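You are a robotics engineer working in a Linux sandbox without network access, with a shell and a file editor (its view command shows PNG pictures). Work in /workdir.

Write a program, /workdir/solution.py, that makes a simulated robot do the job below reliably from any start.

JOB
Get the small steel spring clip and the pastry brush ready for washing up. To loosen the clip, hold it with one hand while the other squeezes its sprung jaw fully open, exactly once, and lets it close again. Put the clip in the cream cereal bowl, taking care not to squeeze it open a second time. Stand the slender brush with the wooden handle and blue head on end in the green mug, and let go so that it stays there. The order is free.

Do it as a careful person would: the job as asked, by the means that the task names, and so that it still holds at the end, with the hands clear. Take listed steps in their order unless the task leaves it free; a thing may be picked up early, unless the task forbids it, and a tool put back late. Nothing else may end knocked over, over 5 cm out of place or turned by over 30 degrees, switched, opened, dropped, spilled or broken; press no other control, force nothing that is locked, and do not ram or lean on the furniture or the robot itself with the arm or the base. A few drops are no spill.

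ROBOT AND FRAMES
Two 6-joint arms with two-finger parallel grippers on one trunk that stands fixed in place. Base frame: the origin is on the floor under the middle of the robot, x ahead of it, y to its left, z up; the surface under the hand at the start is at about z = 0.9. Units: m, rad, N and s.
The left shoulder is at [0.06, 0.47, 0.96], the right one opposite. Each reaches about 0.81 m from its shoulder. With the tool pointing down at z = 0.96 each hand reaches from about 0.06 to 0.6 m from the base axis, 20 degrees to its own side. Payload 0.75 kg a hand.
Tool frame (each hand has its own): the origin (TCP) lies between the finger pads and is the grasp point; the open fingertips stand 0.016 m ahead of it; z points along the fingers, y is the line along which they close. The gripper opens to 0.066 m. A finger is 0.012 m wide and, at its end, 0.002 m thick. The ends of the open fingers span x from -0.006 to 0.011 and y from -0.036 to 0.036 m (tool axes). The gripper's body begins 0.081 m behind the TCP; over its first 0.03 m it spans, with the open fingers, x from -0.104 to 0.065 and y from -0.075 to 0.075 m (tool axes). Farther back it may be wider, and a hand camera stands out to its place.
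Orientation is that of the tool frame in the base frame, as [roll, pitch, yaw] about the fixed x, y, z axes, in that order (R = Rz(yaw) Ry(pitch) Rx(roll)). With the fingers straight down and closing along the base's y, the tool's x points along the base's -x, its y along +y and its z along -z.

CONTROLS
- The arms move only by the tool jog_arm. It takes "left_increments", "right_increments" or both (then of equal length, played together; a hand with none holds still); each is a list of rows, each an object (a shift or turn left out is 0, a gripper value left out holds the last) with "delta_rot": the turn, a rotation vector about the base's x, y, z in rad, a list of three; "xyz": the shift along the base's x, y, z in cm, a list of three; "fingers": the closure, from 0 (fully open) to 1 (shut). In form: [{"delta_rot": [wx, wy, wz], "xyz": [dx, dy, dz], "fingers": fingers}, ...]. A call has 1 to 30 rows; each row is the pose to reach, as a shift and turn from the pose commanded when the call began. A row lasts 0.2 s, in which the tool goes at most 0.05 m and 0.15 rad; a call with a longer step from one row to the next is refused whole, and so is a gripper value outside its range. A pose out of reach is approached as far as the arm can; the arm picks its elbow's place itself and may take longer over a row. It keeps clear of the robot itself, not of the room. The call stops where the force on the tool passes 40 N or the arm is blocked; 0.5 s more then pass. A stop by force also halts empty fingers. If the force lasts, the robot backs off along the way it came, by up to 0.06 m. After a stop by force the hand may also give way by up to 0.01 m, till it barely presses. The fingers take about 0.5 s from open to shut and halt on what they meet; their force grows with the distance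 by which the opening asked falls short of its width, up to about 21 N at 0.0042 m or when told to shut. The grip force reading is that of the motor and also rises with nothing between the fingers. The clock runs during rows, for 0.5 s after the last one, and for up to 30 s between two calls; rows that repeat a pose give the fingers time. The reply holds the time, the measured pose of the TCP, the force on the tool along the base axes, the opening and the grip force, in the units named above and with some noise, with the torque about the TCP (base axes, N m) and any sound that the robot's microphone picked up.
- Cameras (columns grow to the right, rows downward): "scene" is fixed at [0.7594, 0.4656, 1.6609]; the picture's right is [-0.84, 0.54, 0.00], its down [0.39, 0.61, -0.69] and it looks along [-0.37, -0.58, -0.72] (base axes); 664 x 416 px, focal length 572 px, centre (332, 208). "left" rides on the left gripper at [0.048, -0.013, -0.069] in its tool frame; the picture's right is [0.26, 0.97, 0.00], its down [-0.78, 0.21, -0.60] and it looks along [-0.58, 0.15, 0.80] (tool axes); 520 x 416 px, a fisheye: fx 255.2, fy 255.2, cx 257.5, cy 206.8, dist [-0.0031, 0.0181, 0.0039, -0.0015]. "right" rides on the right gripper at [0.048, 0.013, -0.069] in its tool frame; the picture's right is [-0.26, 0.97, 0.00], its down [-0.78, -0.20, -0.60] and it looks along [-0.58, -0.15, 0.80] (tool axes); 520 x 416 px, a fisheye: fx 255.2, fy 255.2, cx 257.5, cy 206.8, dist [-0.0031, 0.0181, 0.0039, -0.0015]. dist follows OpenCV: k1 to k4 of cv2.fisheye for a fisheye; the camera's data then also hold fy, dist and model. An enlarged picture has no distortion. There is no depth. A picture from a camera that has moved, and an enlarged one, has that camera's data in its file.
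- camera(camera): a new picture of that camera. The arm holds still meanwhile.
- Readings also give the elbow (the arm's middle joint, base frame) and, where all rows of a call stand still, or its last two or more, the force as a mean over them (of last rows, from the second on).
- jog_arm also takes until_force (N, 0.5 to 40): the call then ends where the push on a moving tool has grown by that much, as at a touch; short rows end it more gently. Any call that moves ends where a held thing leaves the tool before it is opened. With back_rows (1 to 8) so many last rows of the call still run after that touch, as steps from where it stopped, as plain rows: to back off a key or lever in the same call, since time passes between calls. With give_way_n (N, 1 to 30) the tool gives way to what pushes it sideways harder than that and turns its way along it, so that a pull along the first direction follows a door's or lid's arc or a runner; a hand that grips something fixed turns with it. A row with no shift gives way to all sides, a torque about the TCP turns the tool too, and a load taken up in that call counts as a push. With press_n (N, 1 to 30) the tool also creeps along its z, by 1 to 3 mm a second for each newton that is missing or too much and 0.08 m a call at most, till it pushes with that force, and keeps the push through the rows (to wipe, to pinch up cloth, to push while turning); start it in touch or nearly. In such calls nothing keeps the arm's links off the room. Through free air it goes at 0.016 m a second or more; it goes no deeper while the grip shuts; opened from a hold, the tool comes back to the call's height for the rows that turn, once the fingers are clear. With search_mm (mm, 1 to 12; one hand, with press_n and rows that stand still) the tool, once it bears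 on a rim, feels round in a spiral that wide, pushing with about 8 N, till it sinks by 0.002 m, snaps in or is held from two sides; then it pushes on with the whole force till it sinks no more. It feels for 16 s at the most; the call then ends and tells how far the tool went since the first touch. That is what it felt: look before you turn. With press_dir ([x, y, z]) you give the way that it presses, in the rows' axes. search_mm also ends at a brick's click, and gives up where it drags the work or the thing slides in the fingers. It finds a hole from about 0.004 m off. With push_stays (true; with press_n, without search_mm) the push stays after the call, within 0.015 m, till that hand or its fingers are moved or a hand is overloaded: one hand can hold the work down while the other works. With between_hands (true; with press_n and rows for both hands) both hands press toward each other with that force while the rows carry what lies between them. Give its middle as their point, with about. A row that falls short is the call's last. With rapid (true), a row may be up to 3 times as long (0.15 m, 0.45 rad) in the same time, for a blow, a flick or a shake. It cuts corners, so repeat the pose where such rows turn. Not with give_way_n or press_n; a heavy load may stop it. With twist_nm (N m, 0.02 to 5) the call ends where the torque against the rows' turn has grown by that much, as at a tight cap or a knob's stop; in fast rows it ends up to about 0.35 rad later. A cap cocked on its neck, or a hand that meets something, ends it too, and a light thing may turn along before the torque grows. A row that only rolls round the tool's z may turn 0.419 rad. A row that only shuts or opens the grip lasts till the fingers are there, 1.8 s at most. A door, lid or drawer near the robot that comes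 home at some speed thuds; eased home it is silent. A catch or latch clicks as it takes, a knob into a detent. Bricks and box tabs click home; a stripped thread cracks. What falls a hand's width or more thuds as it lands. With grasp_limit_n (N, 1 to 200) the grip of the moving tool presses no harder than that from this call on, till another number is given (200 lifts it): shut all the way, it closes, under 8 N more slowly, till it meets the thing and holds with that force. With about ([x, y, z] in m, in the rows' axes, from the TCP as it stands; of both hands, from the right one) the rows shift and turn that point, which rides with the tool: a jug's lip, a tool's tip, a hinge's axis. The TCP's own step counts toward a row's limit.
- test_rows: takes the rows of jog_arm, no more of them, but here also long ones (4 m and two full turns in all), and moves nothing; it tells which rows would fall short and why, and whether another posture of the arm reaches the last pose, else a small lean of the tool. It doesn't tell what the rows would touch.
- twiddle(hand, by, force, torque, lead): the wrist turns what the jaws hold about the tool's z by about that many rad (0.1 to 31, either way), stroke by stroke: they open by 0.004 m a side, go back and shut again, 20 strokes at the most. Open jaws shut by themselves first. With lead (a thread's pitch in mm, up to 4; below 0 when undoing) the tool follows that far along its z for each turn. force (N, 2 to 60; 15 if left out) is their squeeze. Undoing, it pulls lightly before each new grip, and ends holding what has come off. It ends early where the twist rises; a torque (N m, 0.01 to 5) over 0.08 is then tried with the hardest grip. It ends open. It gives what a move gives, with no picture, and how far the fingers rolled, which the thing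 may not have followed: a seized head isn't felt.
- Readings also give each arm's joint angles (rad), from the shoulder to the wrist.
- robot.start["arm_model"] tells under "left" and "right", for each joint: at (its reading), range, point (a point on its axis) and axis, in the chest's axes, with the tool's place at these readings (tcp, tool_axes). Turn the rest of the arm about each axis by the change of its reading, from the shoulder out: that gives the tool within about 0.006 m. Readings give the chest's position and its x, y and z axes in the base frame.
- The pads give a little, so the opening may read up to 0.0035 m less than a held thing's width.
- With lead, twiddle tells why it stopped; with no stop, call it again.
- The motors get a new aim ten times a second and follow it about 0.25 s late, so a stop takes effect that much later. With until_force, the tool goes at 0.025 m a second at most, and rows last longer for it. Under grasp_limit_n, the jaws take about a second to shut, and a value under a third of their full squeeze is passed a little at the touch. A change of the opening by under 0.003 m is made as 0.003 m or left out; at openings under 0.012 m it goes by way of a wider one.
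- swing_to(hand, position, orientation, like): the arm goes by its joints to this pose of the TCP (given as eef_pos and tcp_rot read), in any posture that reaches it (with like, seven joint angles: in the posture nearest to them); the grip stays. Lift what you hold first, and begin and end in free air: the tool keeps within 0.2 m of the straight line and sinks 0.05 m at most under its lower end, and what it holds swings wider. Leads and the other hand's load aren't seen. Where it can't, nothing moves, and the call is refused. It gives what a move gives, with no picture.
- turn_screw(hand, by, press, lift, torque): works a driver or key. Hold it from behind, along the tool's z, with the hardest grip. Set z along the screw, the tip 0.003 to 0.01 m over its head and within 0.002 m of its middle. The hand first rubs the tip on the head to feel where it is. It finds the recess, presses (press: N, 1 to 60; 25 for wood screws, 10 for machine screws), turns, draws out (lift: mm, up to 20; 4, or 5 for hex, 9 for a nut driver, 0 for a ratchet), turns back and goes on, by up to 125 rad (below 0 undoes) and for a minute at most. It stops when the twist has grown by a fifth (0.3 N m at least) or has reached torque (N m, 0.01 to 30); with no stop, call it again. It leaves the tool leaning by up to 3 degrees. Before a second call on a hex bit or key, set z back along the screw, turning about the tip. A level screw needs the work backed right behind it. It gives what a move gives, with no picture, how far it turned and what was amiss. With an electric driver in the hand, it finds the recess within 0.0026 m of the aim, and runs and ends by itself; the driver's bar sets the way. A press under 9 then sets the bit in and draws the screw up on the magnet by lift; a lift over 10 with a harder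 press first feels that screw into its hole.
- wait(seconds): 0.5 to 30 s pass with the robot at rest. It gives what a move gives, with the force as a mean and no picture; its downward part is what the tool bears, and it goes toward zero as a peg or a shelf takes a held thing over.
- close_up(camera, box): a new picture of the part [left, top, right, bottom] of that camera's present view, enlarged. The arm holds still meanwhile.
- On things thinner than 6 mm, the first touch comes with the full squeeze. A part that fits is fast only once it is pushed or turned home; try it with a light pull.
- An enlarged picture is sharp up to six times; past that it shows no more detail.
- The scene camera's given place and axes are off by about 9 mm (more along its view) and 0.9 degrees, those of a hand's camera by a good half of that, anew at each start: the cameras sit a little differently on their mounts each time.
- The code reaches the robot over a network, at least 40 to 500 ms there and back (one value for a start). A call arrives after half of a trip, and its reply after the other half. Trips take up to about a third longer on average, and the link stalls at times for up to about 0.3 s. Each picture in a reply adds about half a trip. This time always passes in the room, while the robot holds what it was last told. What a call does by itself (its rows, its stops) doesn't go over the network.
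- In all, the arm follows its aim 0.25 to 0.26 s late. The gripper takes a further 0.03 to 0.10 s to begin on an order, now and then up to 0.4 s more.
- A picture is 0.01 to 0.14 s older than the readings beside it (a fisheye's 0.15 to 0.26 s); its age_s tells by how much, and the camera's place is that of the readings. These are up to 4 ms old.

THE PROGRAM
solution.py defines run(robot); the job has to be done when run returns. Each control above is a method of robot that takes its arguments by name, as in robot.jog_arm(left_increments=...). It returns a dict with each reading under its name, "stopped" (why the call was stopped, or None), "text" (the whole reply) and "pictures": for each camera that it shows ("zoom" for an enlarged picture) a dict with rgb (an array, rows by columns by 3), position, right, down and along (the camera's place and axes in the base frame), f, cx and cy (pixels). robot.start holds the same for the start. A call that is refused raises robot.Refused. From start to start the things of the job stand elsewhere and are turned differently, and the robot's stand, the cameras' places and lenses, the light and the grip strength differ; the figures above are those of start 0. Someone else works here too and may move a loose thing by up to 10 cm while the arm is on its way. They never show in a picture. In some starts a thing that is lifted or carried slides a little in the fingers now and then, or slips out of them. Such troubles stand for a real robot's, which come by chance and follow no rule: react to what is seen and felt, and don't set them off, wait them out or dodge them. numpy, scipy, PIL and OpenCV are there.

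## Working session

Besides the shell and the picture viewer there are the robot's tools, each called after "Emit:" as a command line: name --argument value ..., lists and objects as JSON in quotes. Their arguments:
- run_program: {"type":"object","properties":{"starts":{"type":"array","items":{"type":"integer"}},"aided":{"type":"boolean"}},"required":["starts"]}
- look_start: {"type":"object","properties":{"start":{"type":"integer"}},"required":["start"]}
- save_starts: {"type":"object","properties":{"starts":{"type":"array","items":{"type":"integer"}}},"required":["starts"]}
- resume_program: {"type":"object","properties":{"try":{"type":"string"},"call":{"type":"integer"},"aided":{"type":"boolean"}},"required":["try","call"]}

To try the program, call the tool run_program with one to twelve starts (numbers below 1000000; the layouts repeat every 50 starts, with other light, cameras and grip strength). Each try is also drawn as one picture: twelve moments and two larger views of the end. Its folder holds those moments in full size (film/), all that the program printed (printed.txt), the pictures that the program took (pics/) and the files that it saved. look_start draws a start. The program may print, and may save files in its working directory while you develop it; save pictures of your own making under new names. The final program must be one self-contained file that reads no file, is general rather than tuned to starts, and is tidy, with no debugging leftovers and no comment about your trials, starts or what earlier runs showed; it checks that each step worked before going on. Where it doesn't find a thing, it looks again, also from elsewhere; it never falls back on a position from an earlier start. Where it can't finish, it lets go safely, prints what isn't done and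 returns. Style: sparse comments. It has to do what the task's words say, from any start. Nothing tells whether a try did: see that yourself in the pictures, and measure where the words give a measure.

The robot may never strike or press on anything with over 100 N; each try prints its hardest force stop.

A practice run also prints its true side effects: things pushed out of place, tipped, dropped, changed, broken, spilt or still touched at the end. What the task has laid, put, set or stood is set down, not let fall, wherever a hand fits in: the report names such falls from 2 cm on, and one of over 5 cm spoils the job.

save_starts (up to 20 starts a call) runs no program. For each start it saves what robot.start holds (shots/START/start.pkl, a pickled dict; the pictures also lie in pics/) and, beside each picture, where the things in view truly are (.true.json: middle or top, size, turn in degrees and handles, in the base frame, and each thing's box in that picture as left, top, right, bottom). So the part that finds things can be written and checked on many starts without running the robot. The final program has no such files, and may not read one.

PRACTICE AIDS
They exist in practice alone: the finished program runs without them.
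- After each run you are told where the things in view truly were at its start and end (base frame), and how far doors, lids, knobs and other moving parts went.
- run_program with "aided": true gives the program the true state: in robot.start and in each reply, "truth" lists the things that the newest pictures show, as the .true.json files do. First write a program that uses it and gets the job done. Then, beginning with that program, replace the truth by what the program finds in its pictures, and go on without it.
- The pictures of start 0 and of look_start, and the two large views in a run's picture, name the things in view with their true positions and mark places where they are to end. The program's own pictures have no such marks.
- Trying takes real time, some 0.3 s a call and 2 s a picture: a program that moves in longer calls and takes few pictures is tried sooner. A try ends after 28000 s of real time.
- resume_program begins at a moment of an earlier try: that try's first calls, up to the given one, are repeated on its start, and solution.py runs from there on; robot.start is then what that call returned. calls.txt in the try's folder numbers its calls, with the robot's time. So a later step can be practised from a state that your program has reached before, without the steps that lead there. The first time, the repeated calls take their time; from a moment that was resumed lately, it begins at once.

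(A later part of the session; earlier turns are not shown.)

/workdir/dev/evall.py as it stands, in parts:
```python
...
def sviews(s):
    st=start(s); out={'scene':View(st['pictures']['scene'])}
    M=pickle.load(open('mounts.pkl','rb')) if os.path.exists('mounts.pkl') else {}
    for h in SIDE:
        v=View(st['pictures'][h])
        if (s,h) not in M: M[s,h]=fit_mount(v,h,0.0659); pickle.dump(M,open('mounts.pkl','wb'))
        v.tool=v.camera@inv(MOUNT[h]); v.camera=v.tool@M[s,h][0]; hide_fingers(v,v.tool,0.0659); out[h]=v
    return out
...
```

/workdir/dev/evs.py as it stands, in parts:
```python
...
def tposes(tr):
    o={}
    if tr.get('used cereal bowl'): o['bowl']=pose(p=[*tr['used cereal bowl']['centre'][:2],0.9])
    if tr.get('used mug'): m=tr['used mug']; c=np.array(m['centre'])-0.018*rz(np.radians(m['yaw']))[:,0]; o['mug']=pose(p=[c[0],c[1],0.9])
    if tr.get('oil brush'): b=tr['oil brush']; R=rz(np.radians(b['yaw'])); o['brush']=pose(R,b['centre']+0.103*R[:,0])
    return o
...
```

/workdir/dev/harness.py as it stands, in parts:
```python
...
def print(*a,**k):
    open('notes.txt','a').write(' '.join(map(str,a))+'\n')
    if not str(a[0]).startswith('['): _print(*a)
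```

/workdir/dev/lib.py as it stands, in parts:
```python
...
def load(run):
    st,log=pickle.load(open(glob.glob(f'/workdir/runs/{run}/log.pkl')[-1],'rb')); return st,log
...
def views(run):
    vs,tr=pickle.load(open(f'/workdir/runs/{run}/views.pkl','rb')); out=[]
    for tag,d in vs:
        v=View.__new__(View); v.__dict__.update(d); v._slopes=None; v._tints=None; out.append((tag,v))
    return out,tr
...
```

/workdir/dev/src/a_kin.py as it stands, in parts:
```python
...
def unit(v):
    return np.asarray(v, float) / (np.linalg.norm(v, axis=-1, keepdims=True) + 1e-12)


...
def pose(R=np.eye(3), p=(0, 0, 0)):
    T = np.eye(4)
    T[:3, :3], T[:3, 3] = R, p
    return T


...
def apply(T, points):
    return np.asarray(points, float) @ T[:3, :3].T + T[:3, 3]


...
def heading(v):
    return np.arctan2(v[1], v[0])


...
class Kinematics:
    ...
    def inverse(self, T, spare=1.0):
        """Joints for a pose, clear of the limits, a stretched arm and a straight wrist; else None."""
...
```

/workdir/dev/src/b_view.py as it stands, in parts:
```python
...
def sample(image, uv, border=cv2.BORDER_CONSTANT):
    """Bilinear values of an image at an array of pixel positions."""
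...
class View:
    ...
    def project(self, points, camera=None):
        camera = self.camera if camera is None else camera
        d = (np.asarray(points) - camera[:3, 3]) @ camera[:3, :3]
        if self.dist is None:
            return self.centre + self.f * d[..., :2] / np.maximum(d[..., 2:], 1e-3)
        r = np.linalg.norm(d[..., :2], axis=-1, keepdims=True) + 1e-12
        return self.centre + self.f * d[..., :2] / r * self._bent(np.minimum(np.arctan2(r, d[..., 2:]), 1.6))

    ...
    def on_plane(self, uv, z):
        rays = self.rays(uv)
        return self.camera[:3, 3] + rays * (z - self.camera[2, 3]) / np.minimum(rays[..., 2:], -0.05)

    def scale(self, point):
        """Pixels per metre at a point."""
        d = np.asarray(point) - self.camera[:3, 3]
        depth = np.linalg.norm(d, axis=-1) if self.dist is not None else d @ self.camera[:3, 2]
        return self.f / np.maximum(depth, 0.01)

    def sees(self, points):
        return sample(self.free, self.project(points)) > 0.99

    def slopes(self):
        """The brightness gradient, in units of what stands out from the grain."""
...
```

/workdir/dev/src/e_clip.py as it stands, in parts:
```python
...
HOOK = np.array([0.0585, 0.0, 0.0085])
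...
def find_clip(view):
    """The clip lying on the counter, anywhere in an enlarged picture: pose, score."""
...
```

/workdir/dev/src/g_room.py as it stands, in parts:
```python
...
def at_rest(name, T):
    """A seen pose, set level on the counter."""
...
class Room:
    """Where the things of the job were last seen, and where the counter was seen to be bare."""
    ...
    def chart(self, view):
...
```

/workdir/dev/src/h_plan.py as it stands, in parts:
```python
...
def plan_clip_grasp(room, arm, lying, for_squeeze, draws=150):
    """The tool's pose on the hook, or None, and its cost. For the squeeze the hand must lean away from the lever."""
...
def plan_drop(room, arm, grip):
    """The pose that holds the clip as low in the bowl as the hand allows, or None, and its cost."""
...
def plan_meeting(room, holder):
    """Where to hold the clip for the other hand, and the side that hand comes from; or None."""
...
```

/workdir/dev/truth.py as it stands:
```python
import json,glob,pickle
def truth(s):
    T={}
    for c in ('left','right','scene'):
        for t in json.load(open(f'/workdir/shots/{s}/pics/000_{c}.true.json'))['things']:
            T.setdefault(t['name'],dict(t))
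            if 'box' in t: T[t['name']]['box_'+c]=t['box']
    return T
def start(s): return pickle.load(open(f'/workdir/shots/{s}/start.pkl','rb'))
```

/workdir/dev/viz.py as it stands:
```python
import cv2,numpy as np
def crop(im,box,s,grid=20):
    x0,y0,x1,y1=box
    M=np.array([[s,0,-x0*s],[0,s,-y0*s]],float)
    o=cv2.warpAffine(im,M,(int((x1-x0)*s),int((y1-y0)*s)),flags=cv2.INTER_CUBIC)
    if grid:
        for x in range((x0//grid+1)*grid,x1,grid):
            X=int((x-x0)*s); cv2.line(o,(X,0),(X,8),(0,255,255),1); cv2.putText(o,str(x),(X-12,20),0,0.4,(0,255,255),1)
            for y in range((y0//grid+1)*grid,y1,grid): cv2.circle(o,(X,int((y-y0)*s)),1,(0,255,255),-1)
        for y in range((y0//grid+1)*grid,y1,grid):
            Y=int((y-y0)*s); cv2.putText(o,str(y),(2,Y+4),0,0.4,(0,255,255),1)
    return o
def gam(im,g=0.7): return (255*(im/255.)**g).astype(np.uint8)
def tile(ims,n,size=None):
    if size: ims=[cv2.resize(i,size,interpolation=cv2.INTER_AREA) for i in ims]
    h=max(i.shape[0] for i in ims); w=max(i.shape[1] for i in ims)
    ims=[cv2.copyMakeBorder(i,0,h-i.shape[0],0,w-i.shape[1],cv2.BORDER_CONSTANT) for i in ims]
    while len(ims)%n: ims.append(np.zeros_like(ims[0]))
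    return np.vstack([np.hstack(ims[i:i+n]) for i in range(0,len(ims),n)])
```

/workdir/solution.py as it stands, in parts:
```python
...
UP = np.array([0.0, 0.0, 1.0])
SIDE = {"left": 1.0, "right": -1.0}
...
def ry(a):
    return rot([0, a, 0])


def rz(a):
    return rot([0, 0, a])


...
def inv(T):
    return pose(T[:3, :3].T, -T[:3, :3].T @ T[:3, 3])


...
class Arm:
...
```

View /workdir/start0/pics/000_scene.png

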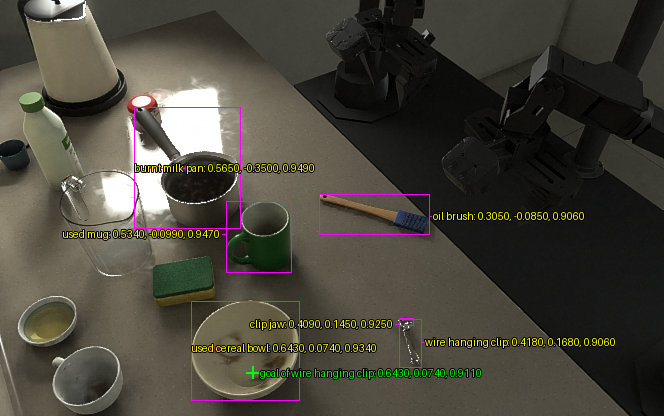

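```bash
cd /workdir/dev; cat > fake.py <<'E'
from evall import *
import lib
class Fake:
    def __init__(s,n): s.start=start(n)
def clip_pose(tr):
    j=tr['clip jaw']; v=unit(j['axis']); return pose(np.c_[np.cross(v,UP),v,UP],[*j['pivot'][:2],0.9])
def setup(s,chart=True):
    r=Fake(s); M=pickle.load(open('mounts.pkl','rb')); cal=Arm.calibrate; Arm.calibrate=lambda *a:None
    A={h:Arm(r,h) for h in SIDE}; Arm.calibrate=cal
    A['left'].other,A['right'].other=A['right'],A['left']
    tr=truth(s); room=Room(); room.things={k:at_rest(k,T) for k,T in tposes(tr).items()}
    if 'clip jaw' in tr: room.things['clip']=at_rest('clip',clip_pose(tr))
    if chart:
        for v in sviews(s).values(): room.chart(v)
    return A,room
def park(a): a.q=a.kin.inverse(pose(rz(0)@ry(np.pi),[0.28,0.45*SIDE[a.hand],1.17]))
E
cat > tplan.py <<'E'
from fake import *
for s in range(int(sys.argv[1]),int(sys.argv[2])):
    A,room=setup(s); 
    for a in A.values(): park(a)
    out='%2d '%s
    if 'clip' not in room.things or 'bowl' not in room.things: print(s,'missing',list(room.things)); continue
    C=room.things['clip']; out+='yaw %4d '%np.degrees(heading(C[:3,0]))
    for h,a in A.items():
        t0=time.time(); T,c=plan_clip_grasp(room,a,C,True); t1=time.time(); out+='| %s g %.1f (%.1fs) '%(h[0],c,t1-t0)
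        if T is None:
            T,c=plan_clip_grasp(room,a,C,False); out+='any %.1f '%c; continue
        grip=inv(T)@C; D,c=plan_drop(room,a,grip); t2=time.time(); out+='drop %.1f h%s (%.1fs) '%(c,'-' if D is None else int(1e3*(apply(D@grip,CLIP_MIDDLE)[2]-0.9)),t2-t1)
        a.load,a.grip='clip',grip; m=plan_meeting(room,a); a.load=None; out+='meet %s (%.1fs)'%(None if m is None else (m[1],m[0][:3,3]),time.time()-t2)
    print(out,flush=True)
E
export OMP_NUM_THREADS=1 OPENBLAS_NUM_THREADS=1; (python tplan.py 0 25 > t1.txt 2>&1 &  python tplan.py 25 50 > t2.txt 2>&1; wait); cat t1.txt t2.txt
```

```text
 0 yaw   67 | l g 0.3 (2.6s) drop 4.6 h42 (9.0s) meet (1, array([0.39, 0.04, 1.03])) (8.1s)| r g inf (0.1s) any inf 
 1 yaw   22 | l g 0.9 (0.8s) drop 5.4 h47 (7.9s) meet (1, array([0.35, 0.05, 1.03])) (11.7s)| r g inf (0.2s) any inf 
 2 yaw   -3 | l g 0.0 (1.8s) drop 4.5 h41 (8.3s) meet (1, array([0.33, 0.08, 1.03])) (6.1s)| r g inf (0.1s) any inf 
 3 yaw  -36 | l g 1.7 (1.4s) drop 3.6 h33 (10.5s) meet (1, array([0.32, 0.01, 1.04])) (7.6s)| r g inf (0.1s) any inf 
 4 yaw  178 | l g 0.0 (2.1s) drop 4.9 h45 (12.0s) meet (-1, array([0.32, 0.12, 1.05])) (7.1s)| r g inf (0.1s) any inf 
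 5 yaw    4 | l g 1.0 (2.3s) drop 3.8 h34 (10.6s) meet (1, array([ 0.36, -0.19,  1.03])) (6.7s)| r g inf (0.2s) any inf 
 6 yaw   12 | l g 2.3 (0.8s) drop 4.2 h38 (12.2s) meet (-1, array([ 0.38, -0.13,  1.04])) (6.3s)| r g inf (0.1s) any inf 
 7 yaw  -33 | l g inf (0.1s) any 1.5 | r g 1.9 (1.2s) drop 5.0 h45 (12.4s) meet (-1, array([ 0.31, -0.06,  1.04])) (9.1s)
 8 yaw   62 | l g 0.0 (3.3s) drop 4.4 h41 (11.3s) meet (1, array([0.3 , 0.06, 1.03])) (9.8s)| r g inf (0.1s) any inf 
 9 yaw   75 | l g 0.0 (2.1s) drop 4.5 h41 (12.4s) meet (1, array([0.36, 0.11, 1.03])) (8.7s)| r g inf (0.1s) any inf 
10 yaw   42 | l g 0.6 (1.5s) drop 5.0 h45 (9.7s) meet (1, array([ 0.32, -0.01,  1.04])) (9.0s)| r g inf (0.1s) any inf 
11 yaw  -44 | l g 1.4 (1.7s) drop 3.5 h33 (10.9s) meet (1, array([0.31, 0.02, 1.04])) (6.5s)| r g inf (0.2s) any inf 
12 yaw  106 | l g 0.6 (1.8s) drop 4.6 h42 (8.8s) meet (1, array([0.34, 0.13, 1.04])) (5.4s)| r g inf (0.1s) any inf 
13 yaw   24 | l g 0.3 (1.1s) drop 4.1 h38 (8.9s) meet (1, array([0.33, 0.15, 1.05])) (7.1s)| r g inf (0.1s) any 0.8 
14 yaw  -98 | l g inf (0.1s) any 0.7 | r g 0.0 (1.6s) drop 4.3 h42 (10.4s) meet (-1, array([0.38, 0.18, 1.03])) (6.8s)
15 yaw  -45 | l g inf (0.1s) any inf | r g inf (0.1s) any inf 
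16 yaw -132 | l g 0.4 (1.9s) drop 4.9 h46 (8.4s) meet (1, array([0.32, 0.14, 1.03])) (6.1s)| r g 0.4 (1.3s) drop inf h- (1.5s) meet (1, array([0.34, 0.19, 1.03])) (6.8s)
17 yaw   33 | l g 0.0 (2.0s) drop 3.5 h33 (9.9s) meet (-1, array([ 0.38, -0.16,  1.03])) (6.3s)| r g inf (0.1s) any inf 
18 yaw -170 | l g 0.9 (1.8s) drop 3.9 h35 (8.7s) meet (1, array([ 0.35, -0.2 ,  1.03])) (6.7s)| r g 0.9 (1.5s) drop 5.6 h48 (5.7s) meet (-1, array([0.33, 0.19, 1.03])) (6.1s)
19 yaw -168 | l g 0.0 (1.7s) drop 4.1 h39 (8.8s) meet (1, array([0.33, 0.13, 1.03])) (6.4s)| r g 0.0 (1.9s) drop inf h- (2.1s) meet (-1, array([0.42, 0.15, 1.03])) (6.6s)
20 yaw -145 | l g 0.0 (2.1s) drop 4.3 h40 (9.1s) meet (-1, array([ 0.36, -0.2 ,  1.03])) (6.9s)| r g inf (0.1s) any inf 
21 yaw  -65 | l g inf (0.1s) any 1.2 | r g 1.8 (2.1s) drop 5.5 h48 (8.3s) meet (-1, array([0.35, 0.19, 1.04])) (6.0s)
22 yaw  -36 | l g inf (0.1s) any 1.2 | r g inf (0.1s) any inf 
23 yaw  128 | l g 0.0 (1.7s) drop 4.7 h43 (7.5s) meet (1, array([0.32, 0.12, 1.05])) (6.8s)| r g inf (0.1s) any inf 
24 yaw -146 | l g 0.0 (1.9s) drop 3.5 h33 (8.8s) meet (1, array([ 0.38, -0.17,  1.03])) (5.3s)| r g 0.7 (0.6s) drop 5.0 h46 (6.6s) meet (-1, array([0.37, 0.12, 1.03])) (5.8s)
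25 yaw  158 | l g 0.0 (3.0s) drop 4.5 h42 (13.9s) meet (1, array([0.39, 0.05, 1.03])) (8.4s)| r g inf (0.2s) any inf 
26 yaw  -31 | l g inf (0.1s) any 0.9 | r g inf (0.1s) any inf 
27 yaw  -49 | l g inf (0.1s) any 1.4 | r g inf (0.1s) any inf 
28 yaw  137 | l g 0.0 (1.8s) drop 4.3 h40 (11.3s) meet (1, array([ 0.36, -0.2 ,  1.04])) (7.2s)| r g inf (0.1s) any inf 
29 yaw  167 | l g 0.0 (2.7s) drop 3.5 h33 (10.2s) meet (-1, array([ 0.3 , -0.07,  1.03])) (6.8s)| r g inf (0.1s) any inf 
30 yaw  -38 | l g 0.0 (2.0s) drop 4.5 h42 (12.4s) meet (1, array([ 0.32, -0.16,  1.03])) (7.8s)| r g inf (0.3s) any inf 
31 yaw -143 | l g 0.0 (2.5s) drop 4.0 h37 (14.9s) meet (1, array([ 0.34, -0.06,  1.03])) (7.5s)| r g 0.0 (1.4s) drop inf h- (2.3s) meet (-1, array([ 0.34, -0.04,  1.04])) (7.5s)
32 yaw    5 | l g 0.6 (2.2s) drop inf h- (1.5s) meet (-1, array([ 0.33, -0.04,  1.03])) (8.2s)| r g 1.2 (1.2s) drop 4.5 h40 (11.0s) meet (-1, array([0.37, 0.2 , 1.03])) (9.5s)
33 yaw  -25 | l g 0.7 (0.9s) drop 5.4 h46 (10.0s) meet (-1, array([ 0.33, -0.13,  1.03])) (6.6s)| r g inf (0.3s) any inf 
34 yaw  -27 | l g 1.9 (1.1s) drop 4.1 h37 (9.9s) meet (1, array([ 0.35, -0.17,  1.04])) (6.6s)| r g inf (0.1s) any inf 
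35 yaw -126 | l g 0.0 (2.6s) drop 4.5 h41 (10.5s) meet (-1, array([0.31, 0.04, 1.03])) (7.1s)| r g 0.0 (1.6s) drop 4.8 h44 (8.6s) meet (-1, array([0.31, 0.04, 1.03])) (6.8s)
36 yaw  -53 | l g 0.0 (1.9s) drop 4.3 h40 (9.7s) meet (1, array([ 0.41, -0.13,  1.03])) (6.1s)| r g 0.9 (0.5s) drop inf h- (1.4s) meet (-1, array([0.32, 0.05, 1.04])) (6.5s)
37 yaw  102 | l g 0.0 (1.9s) drop 3.5 h34 (10.4s) meet (1, array([ 0.32, -0.2 ,  1.03])) (7.4s)| r g inf (0.1s) any inf 
38 yaw  111 | l g 0.3 (1.9s) drop 4.2 h38 (10.0s) meet (-1, array([ 0.36, -0.2 ,  1.03])) (5.6s)| r g inf (0.1s) any inf 
39 yaw -112 | l g 0.0 (1.7s) drop 5.0 h45 (7.3s) meet (1, array([ 0.38, -0.14,  1.03])) (6.8s)| r g inf (0.1s) any inf 
40 yaw -164 | l g 0.0 (1.8s) drop 4.5 h41 (8.0s) meet (1, array([0.34, 0.08, 1.03])) (6.5s)| r g inf (0.1s) any inf 
41 yaw  -77 | l g 0.5 (2.0s) drop 3.9 h35 (9.7s) meet (1, array([0.34, 0.06, 1.04])) (7.0s)| r g inf (0.2s) any inf 
42 yaw   31 | l g 0.6 (1.9s) drop 5.1 h48 (7.9s) meet (1, array([0.34, 0.12, 1.03])) (6.3s)| r g inf (0.1s) any inf 
43 yaw   55 | l g inf (0.1s) any 2.5 | r g inf (0.1s) any inf 
44 yaw -156 | l g 0.0 (1.8s) drop 4.8 h44 (9.4s) meet (1, array([ 0.39, -0.13,  1.03])) (6.4s)| r g inf (0.1s) any inf 
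45 yaw -160 | l g 0.9 (1.4s) drop 5.0 h47 (7.1s) meet (1, array([ 0.38, -0.02,  1.03])) (7.0s)| r g inf (0.1s) any inf 
46 missing ['bowl', 'mug', 'brush']
47 yaw    1 | l g 0.1 (1.9s) drop 3.4 h33 (10.9s) meet (1, array([0.33, 0.1 , 1.03])) (6.0s)| r g inf (0.1s) any inf 
48 yaw -129 | l g 0.0 (1.8s) drop 4.3 h39 (9.4s) meet (-1, array([ 0.39, -0.11,  1.03])) (7.3s)| r g 0.0 (1.9s) drop inf h- (1.7s) meet (-1, array([0.34, 0.2 , 1.03])) (6.3s)
49 yaw  113 | l g 0.0 (1.7s) drop 4.5 h41 (8.3s) meet (1, array([0.36, 0.12, 1.03])) (5.4s)| r g inf (0.1s) any 1.0 
```

```bash
cd /workdir/dev; cat > t.py <<'E'
from fake import *
ims=[]
for s in (15,22,43,26,27,46):
    tr=truth(s); V=sviews(s)
    print(s,{k:tr[k]['centre'] for k in ('wire hanging clip','used cereal bowl','used mug','oil brush') if k in tr}, clip_pose(tr)[:3,3] if 'clip jaw' in tr else None, apply(clip_pose(tr),HOOK) if 'clip jaw' in tr else None)
    ims.append(gam(V['scene'].rgb[:,:,::-1]))
cv2.imwrite('v.png',tile(ims,2))
E
python t.py
```

```text
15 {'wire hanging clip': [0.52, 0.064, 0.906], 'used cereal bowl': [0.618, 0.09, 0.934], 'used mug': [0.58, -0.136, 0.947], 'oil brush': [0.411, -0.103, 0.906]} [0.5  0.08 0.9 ] [0.55 0.04 0.91]
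22 {'wire hanging clip': [0.506, 0.103, 0.906], 'used cereal bowl': [0.608, 0.181, 0.934], 'used mug': [0.535, -0.075, 0.947], 'oil brush': [0.399, -0.037, 0.906]} [0.49 0.12 0.9 ] [0.53 0.08 0.91]
43 {'wire hanging clip': [0.573, 0.123, 0.906], 'used cereal bowl': [0.681, 0.116, 0.934], 'used mug': [0.534, -0.115, 0.947], 'oil brush': [0.381, 0.011, 0.906]} [0.56 0.1  0.9 ] [0.59 0.15 0.91]
26 {'wire hanging clip': [0.481, 0.113, 0.906], 'used cereal bowl': [0.669, 0.066, 0.934], 'used mug': [0.497, -0.062, 0.947], 'oil brush': [0.343, 0.021, 0.906]} [0.46 0.13 0.9 ] [0.51 0.1  0.91]
27 {'wire hanging clip': [0.494, 0.092, 0.906], 'used cereal bowl': [0.623, 0.182, 0.934], 'used mug': [0.511, -0.068, 0.947], 'oil brush': [0.306, 0.052, 0.906]} [0.48 0.11 0.9 ] [0.52 0.06 0.91]
46 {'wire hanging clip': [0.504, 0.122, 0.906], 'used cereal bowl': [0.656, 0.12, 0.934], 'used mug': [0.524, -0.091, 0.947], 'oil brush': [0.34, -0.204, 0.906]} None None
```

View /workdir/dev/v.png

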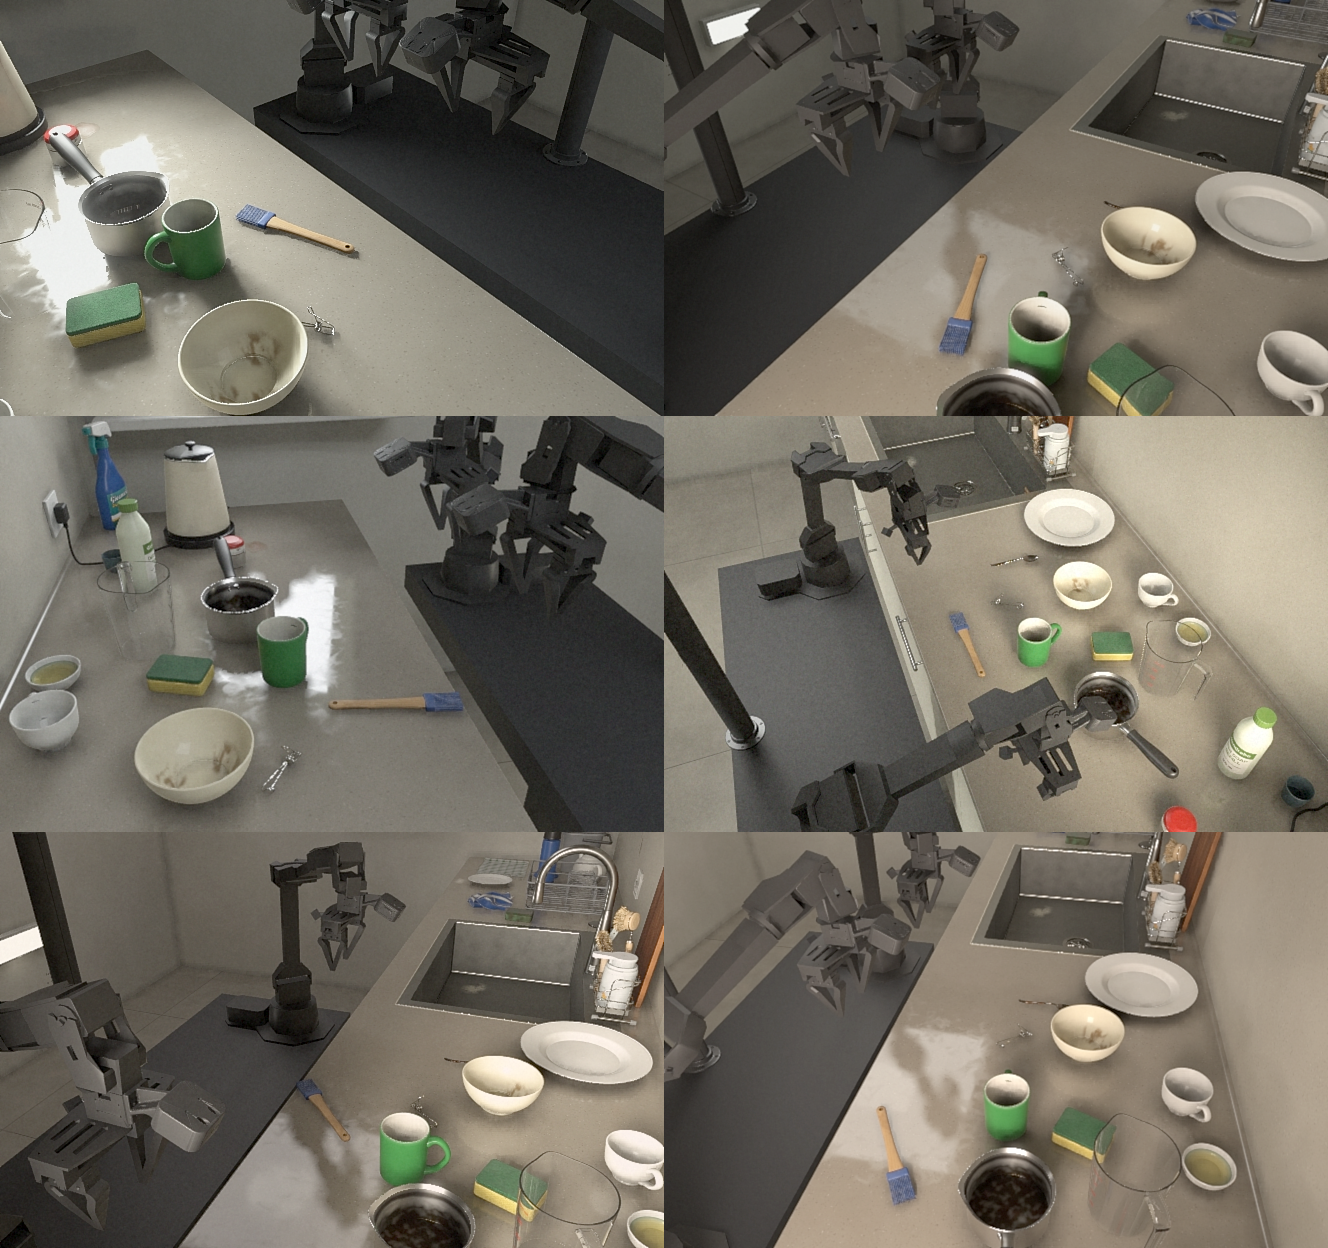

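```bash
cd /workdir/dev; cat > t.py <<'E'
from fake import *
def tangles(view):
    g=view.slopes(); g=g/np.sqrt(1+(g**2).sum(2,keepdims=True))
    xx,yy,xy=(cv2.GaussianBlur(a,(0,0),2.0) for a in (g[...,0]**2,g[...,1]**2,g[...,0]*g[...,1]))
    corner=xx+yy-np.hypot(xx-yy,2*xy)
    uv=view.project(GRID+0.01*UP); free=sample(cv2.erode(view.free,np.ones((7,7))),uv)
    corner=sample(corner,uv)*free; busy=sample(xx+yy,uv)*free
    spots=cv2.GaussianBlur(corner,(0,0),2)-W*cv2.GaussianBlur(busy,(0,0),12)
    peaks=np.argwhere((spots==ndimage.maximum_filter(spots,21))&(spots>0.0)&(GRID[...,0]>0.18)&(GRID[...,0]<0.72)&(np.abs(GRID[...,1])<0.55))
    return [(GRID[at],spots[at]) for at in sorted(map(tuple,peaks),key=lambda at:-spots[at])]
V={s:sviews(s) for s in range(50)}
for W in (0.2,0.5,0.8):
    R={c:[] for c in ('scene','left','right')}
    for s in range(50):
        c0=np.array(truth(s)['wire hanging clip']['centre'])
        for c,v in V[s].items():
            P=tangles(v); r=[i for i,(p,_) in enumerate(P) if np.linalg.norm(p-c0)<0.07]
            R[c].append(str(r[0]) if r else ('X' if v.sees(c0[None])[0] else '.'))
    print(W,len(P))
    for c in R: print('%6s'%c,' '.join(R[c]))
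E
python t.py
cat > t2.py <<'E'
from lib import *
for s in (1,3,10):
    V,tr=views(f'008_start{s}')
    for tag,v in V:
        if v.dist is None:
            t0=time.time(); T,sc=find_clip(v); print(s,tag,'%.2f'%sc,None if T is None else T[:3,3],int(v.scale(v.on_plane([v.width/2,v.height/2],0.9))),'%.1fs'%(time.time()-t0),truth(s)['wire hanging clip']['centre'],flush=True)
E
export OMP_NUM_THREADS=1 OPENBLAS_NUM_THREADS=1; python t2.py
```

```text
0.2 19
 scene 0 1 1 0 0 0 0 0 0 2 1 0 1 1 5 2 2 3 1 0 3 1 0 0 2 2 7 0 1 0 6 0 7 1 1 2 0 1 1 0 1 3 1 2 3 0 0 7 1 1
  left 2 2 2 3 2 1 0 2 2 1 1 2 0 1 8 0 2 0 . 3 1 1 2 1 2 1 0 6 1 2 1 2 . 2 0 3 3 1 2 1 0 0 1 0 1 . 0 2 2 1
 right 15 . 3 . 12 . . 1 0 5 14 . . 2 . 11 7 2 . 7 . . . 14 . 4 . . 18 . 3 3 . 1 . 2 . . . . 4 . . 12 . . . . 1 18
0.5 20
 scene 0 0 0 0 0 0 0 0 0 1 1 0 1 0 2 0 0 0 0 0 1 1 0 0 0 0 5 0 1 0 0 0 2 1 0 2 0 1 0 0 1 0 0 0 2 0 0 3 1 0
  left 2 1 1 3 2 1 0 2 1 1 0 2 0 0 7 0 1 0 . 1 1 0 2 1 1 0 0 4 1 1 0 1 . 1 0 2 2 0 1 1 0 0 1 0 0 . 0 2 0 0
 right 15 . 0 . 9 . . 0 0 1 14 . . 0 . 11 0 0 . 8 . . . 7 . 1 . . 16 . 0 0 9 1 . 0 . . . . 2 . . 12 . . . . 1 16
0.8 16
 scene 0 0 0 0 0 0 0 0 0 0 0 0 1 0 0 0 0 0 0 0 0 0 0 0 0 0 2 0 0 0 0 0 1 1 0 1 0 1 0 0 0 0 0 0 0 0 0 1 2 0
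  left 1 0 1 2 0 0 0 2 0 1 0 0 0 0 5 0 1 0 . 0 2 0 3 0 0 0 0 3 1 0 0 0 . 1 0 2 3 0 0 1 0 0 0 0 0 . 0 2 0 0
 right 7 . 0 . 3 . . 0 0 0 5 . . 0 . 10 0 0 . 5 . . . 2 . 1 . . 10 . 0 0 5 0 . 0 . . . . 1 . . 10 . . . . 0 14
1 brush 0.27 [ 0.29 -0.22  0.93] 1787 3.0s [0.484, 0.108, 0.906]
1 brush 0.23 [ 0.29 -0.24  0.88] 1711 2.8s [0.484, 0.108, 0.906]
1 brush 0.23 [ 0.31 -0.21  0.89] 2197 3.2s [0.484, 0.108, 0.906]
1 mug 0.19 [ 0.55 -0.11  0.89] 2581 3.4s [0.484, 0.108, 0.906]
1 mug 0.18 [ 0.55 -0.    0.87] 3131 3.5s [0.484, 0.108, 0.906]
1 bowl 0.17 [0.65 0.17 0.9 ] 2217 3.3s [0.484, 0.108, 0.906]
1 sbrush 0.29 [ 0.21 -0.04  0.92] 1879 3.4s [0.484, 0.108, 0.906]
1 smug 0.44 [0.45 0.05 0.94] 2286 3.8s [0.484, 0.108, 0.906]
1 sbowl 0.25 [0.51 0.09 0.94] 1945 4.2s [0.484, 0.108, 0.906]
1 bowl 0.15 [0.78 0.02 0.92] 1967 4.4s [0.484, 0.108, 0.906]
1 mug 0.29 [ 0.57 -0.27  0.88] 2825 4.5s [0.484, 0.108, 0.906]
3 brush 0.23 [ 0.4  -0.14  0.89] 1920 3.0s [0.4, 0.164, 0.906]
3 brush 0.25 [ 0.35 -0.13  0.89] 1752 2.7s [0.4, 0.164, 0.906]
3 brush 0.17 [ 0.34 -0.07  0.87] 1829 2.8s [0.4, 0.164, 0.906]
3 mug 0.20 [ 0.58 -0.05  0.89] 2693 3.8s [0.4, 0.164, 0.906]
3 mug 0.19 [ 0.54 -0.08  0.88] 2248 3.9s [0.4, 0.164, 0.906]
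3 bowl 0.16 [0.82 0.37 0.9 ] 1964 3.8s [0.4, 0.164, 0.906]
3 sbrush 0.22 [ 0.34 -0.13  0.84] 2405 3.7s [0.4, 0.164, 0.906]
3 smug 0.30 [ 0.36 -0.13  0.88] 2686 3.8s [0.4, 0.164, 0.906]
3 sbowl 0.31 [0.46 0.11 0.94] 2575 4.0s [0.4, 0.164, 0.906]
3 bowl 0.22 [0.52 0.07 0.9 ] 2278 3.3s [0.4, 0.164, 0.906]
3 mug 0.33 [ 0.62 -0.28  0.9 ] 2943 4.0s [0.4, 0.164, 0.906]
10 brush 0.27 [ 0.23 -0.18  0.93] 1772 3.4s [0.459, 0.107, 0.906]
10 brush 0.22 [ 0.21 -0.19  0.89] 1689 3.2s [0.459, 0.107, 0.906]
10 brush 0.29 [ 0.21 -0.05  0.92] 1813 3.4s [0.459, 0.107, 0.906]
10 mug 0.24 [ 0.56 -0.08  0.93] 2600 3.8s [0.459, 0.107, 0.906]
10 mug 0.16 [ 0.5  -0.13  0.89] 3119 4.2s [0.459, 0.107, 0.906]
10 bowl 0.19 [0.99 0.33 0.89] 2258 3.7s [0.459, 0.107, 0.906]
10 sbrush 0.24 [ 0.26 -0.19  0.92] 2469 3.5s [0.459, 0.107, 0.906]
10 smug 0.17 [ 0.51 -0.21  0.91] 2678 4.3s [0.459, 0.107, 0.906]
10 sbowl 0.13 [ 0.63 -0.07  0.92] 2689 4.0s [0.459, 0.107, 0.906]
10 bowl 0.18 [ 0.59 -0.03  0.88] 1960 3.4s [0.459, 0.107, 0.906]
10 mug 0.33 [ 0.58 -0.32  0.9 ] 2788 3.6s [0.459, 0.107, 0.906]
```

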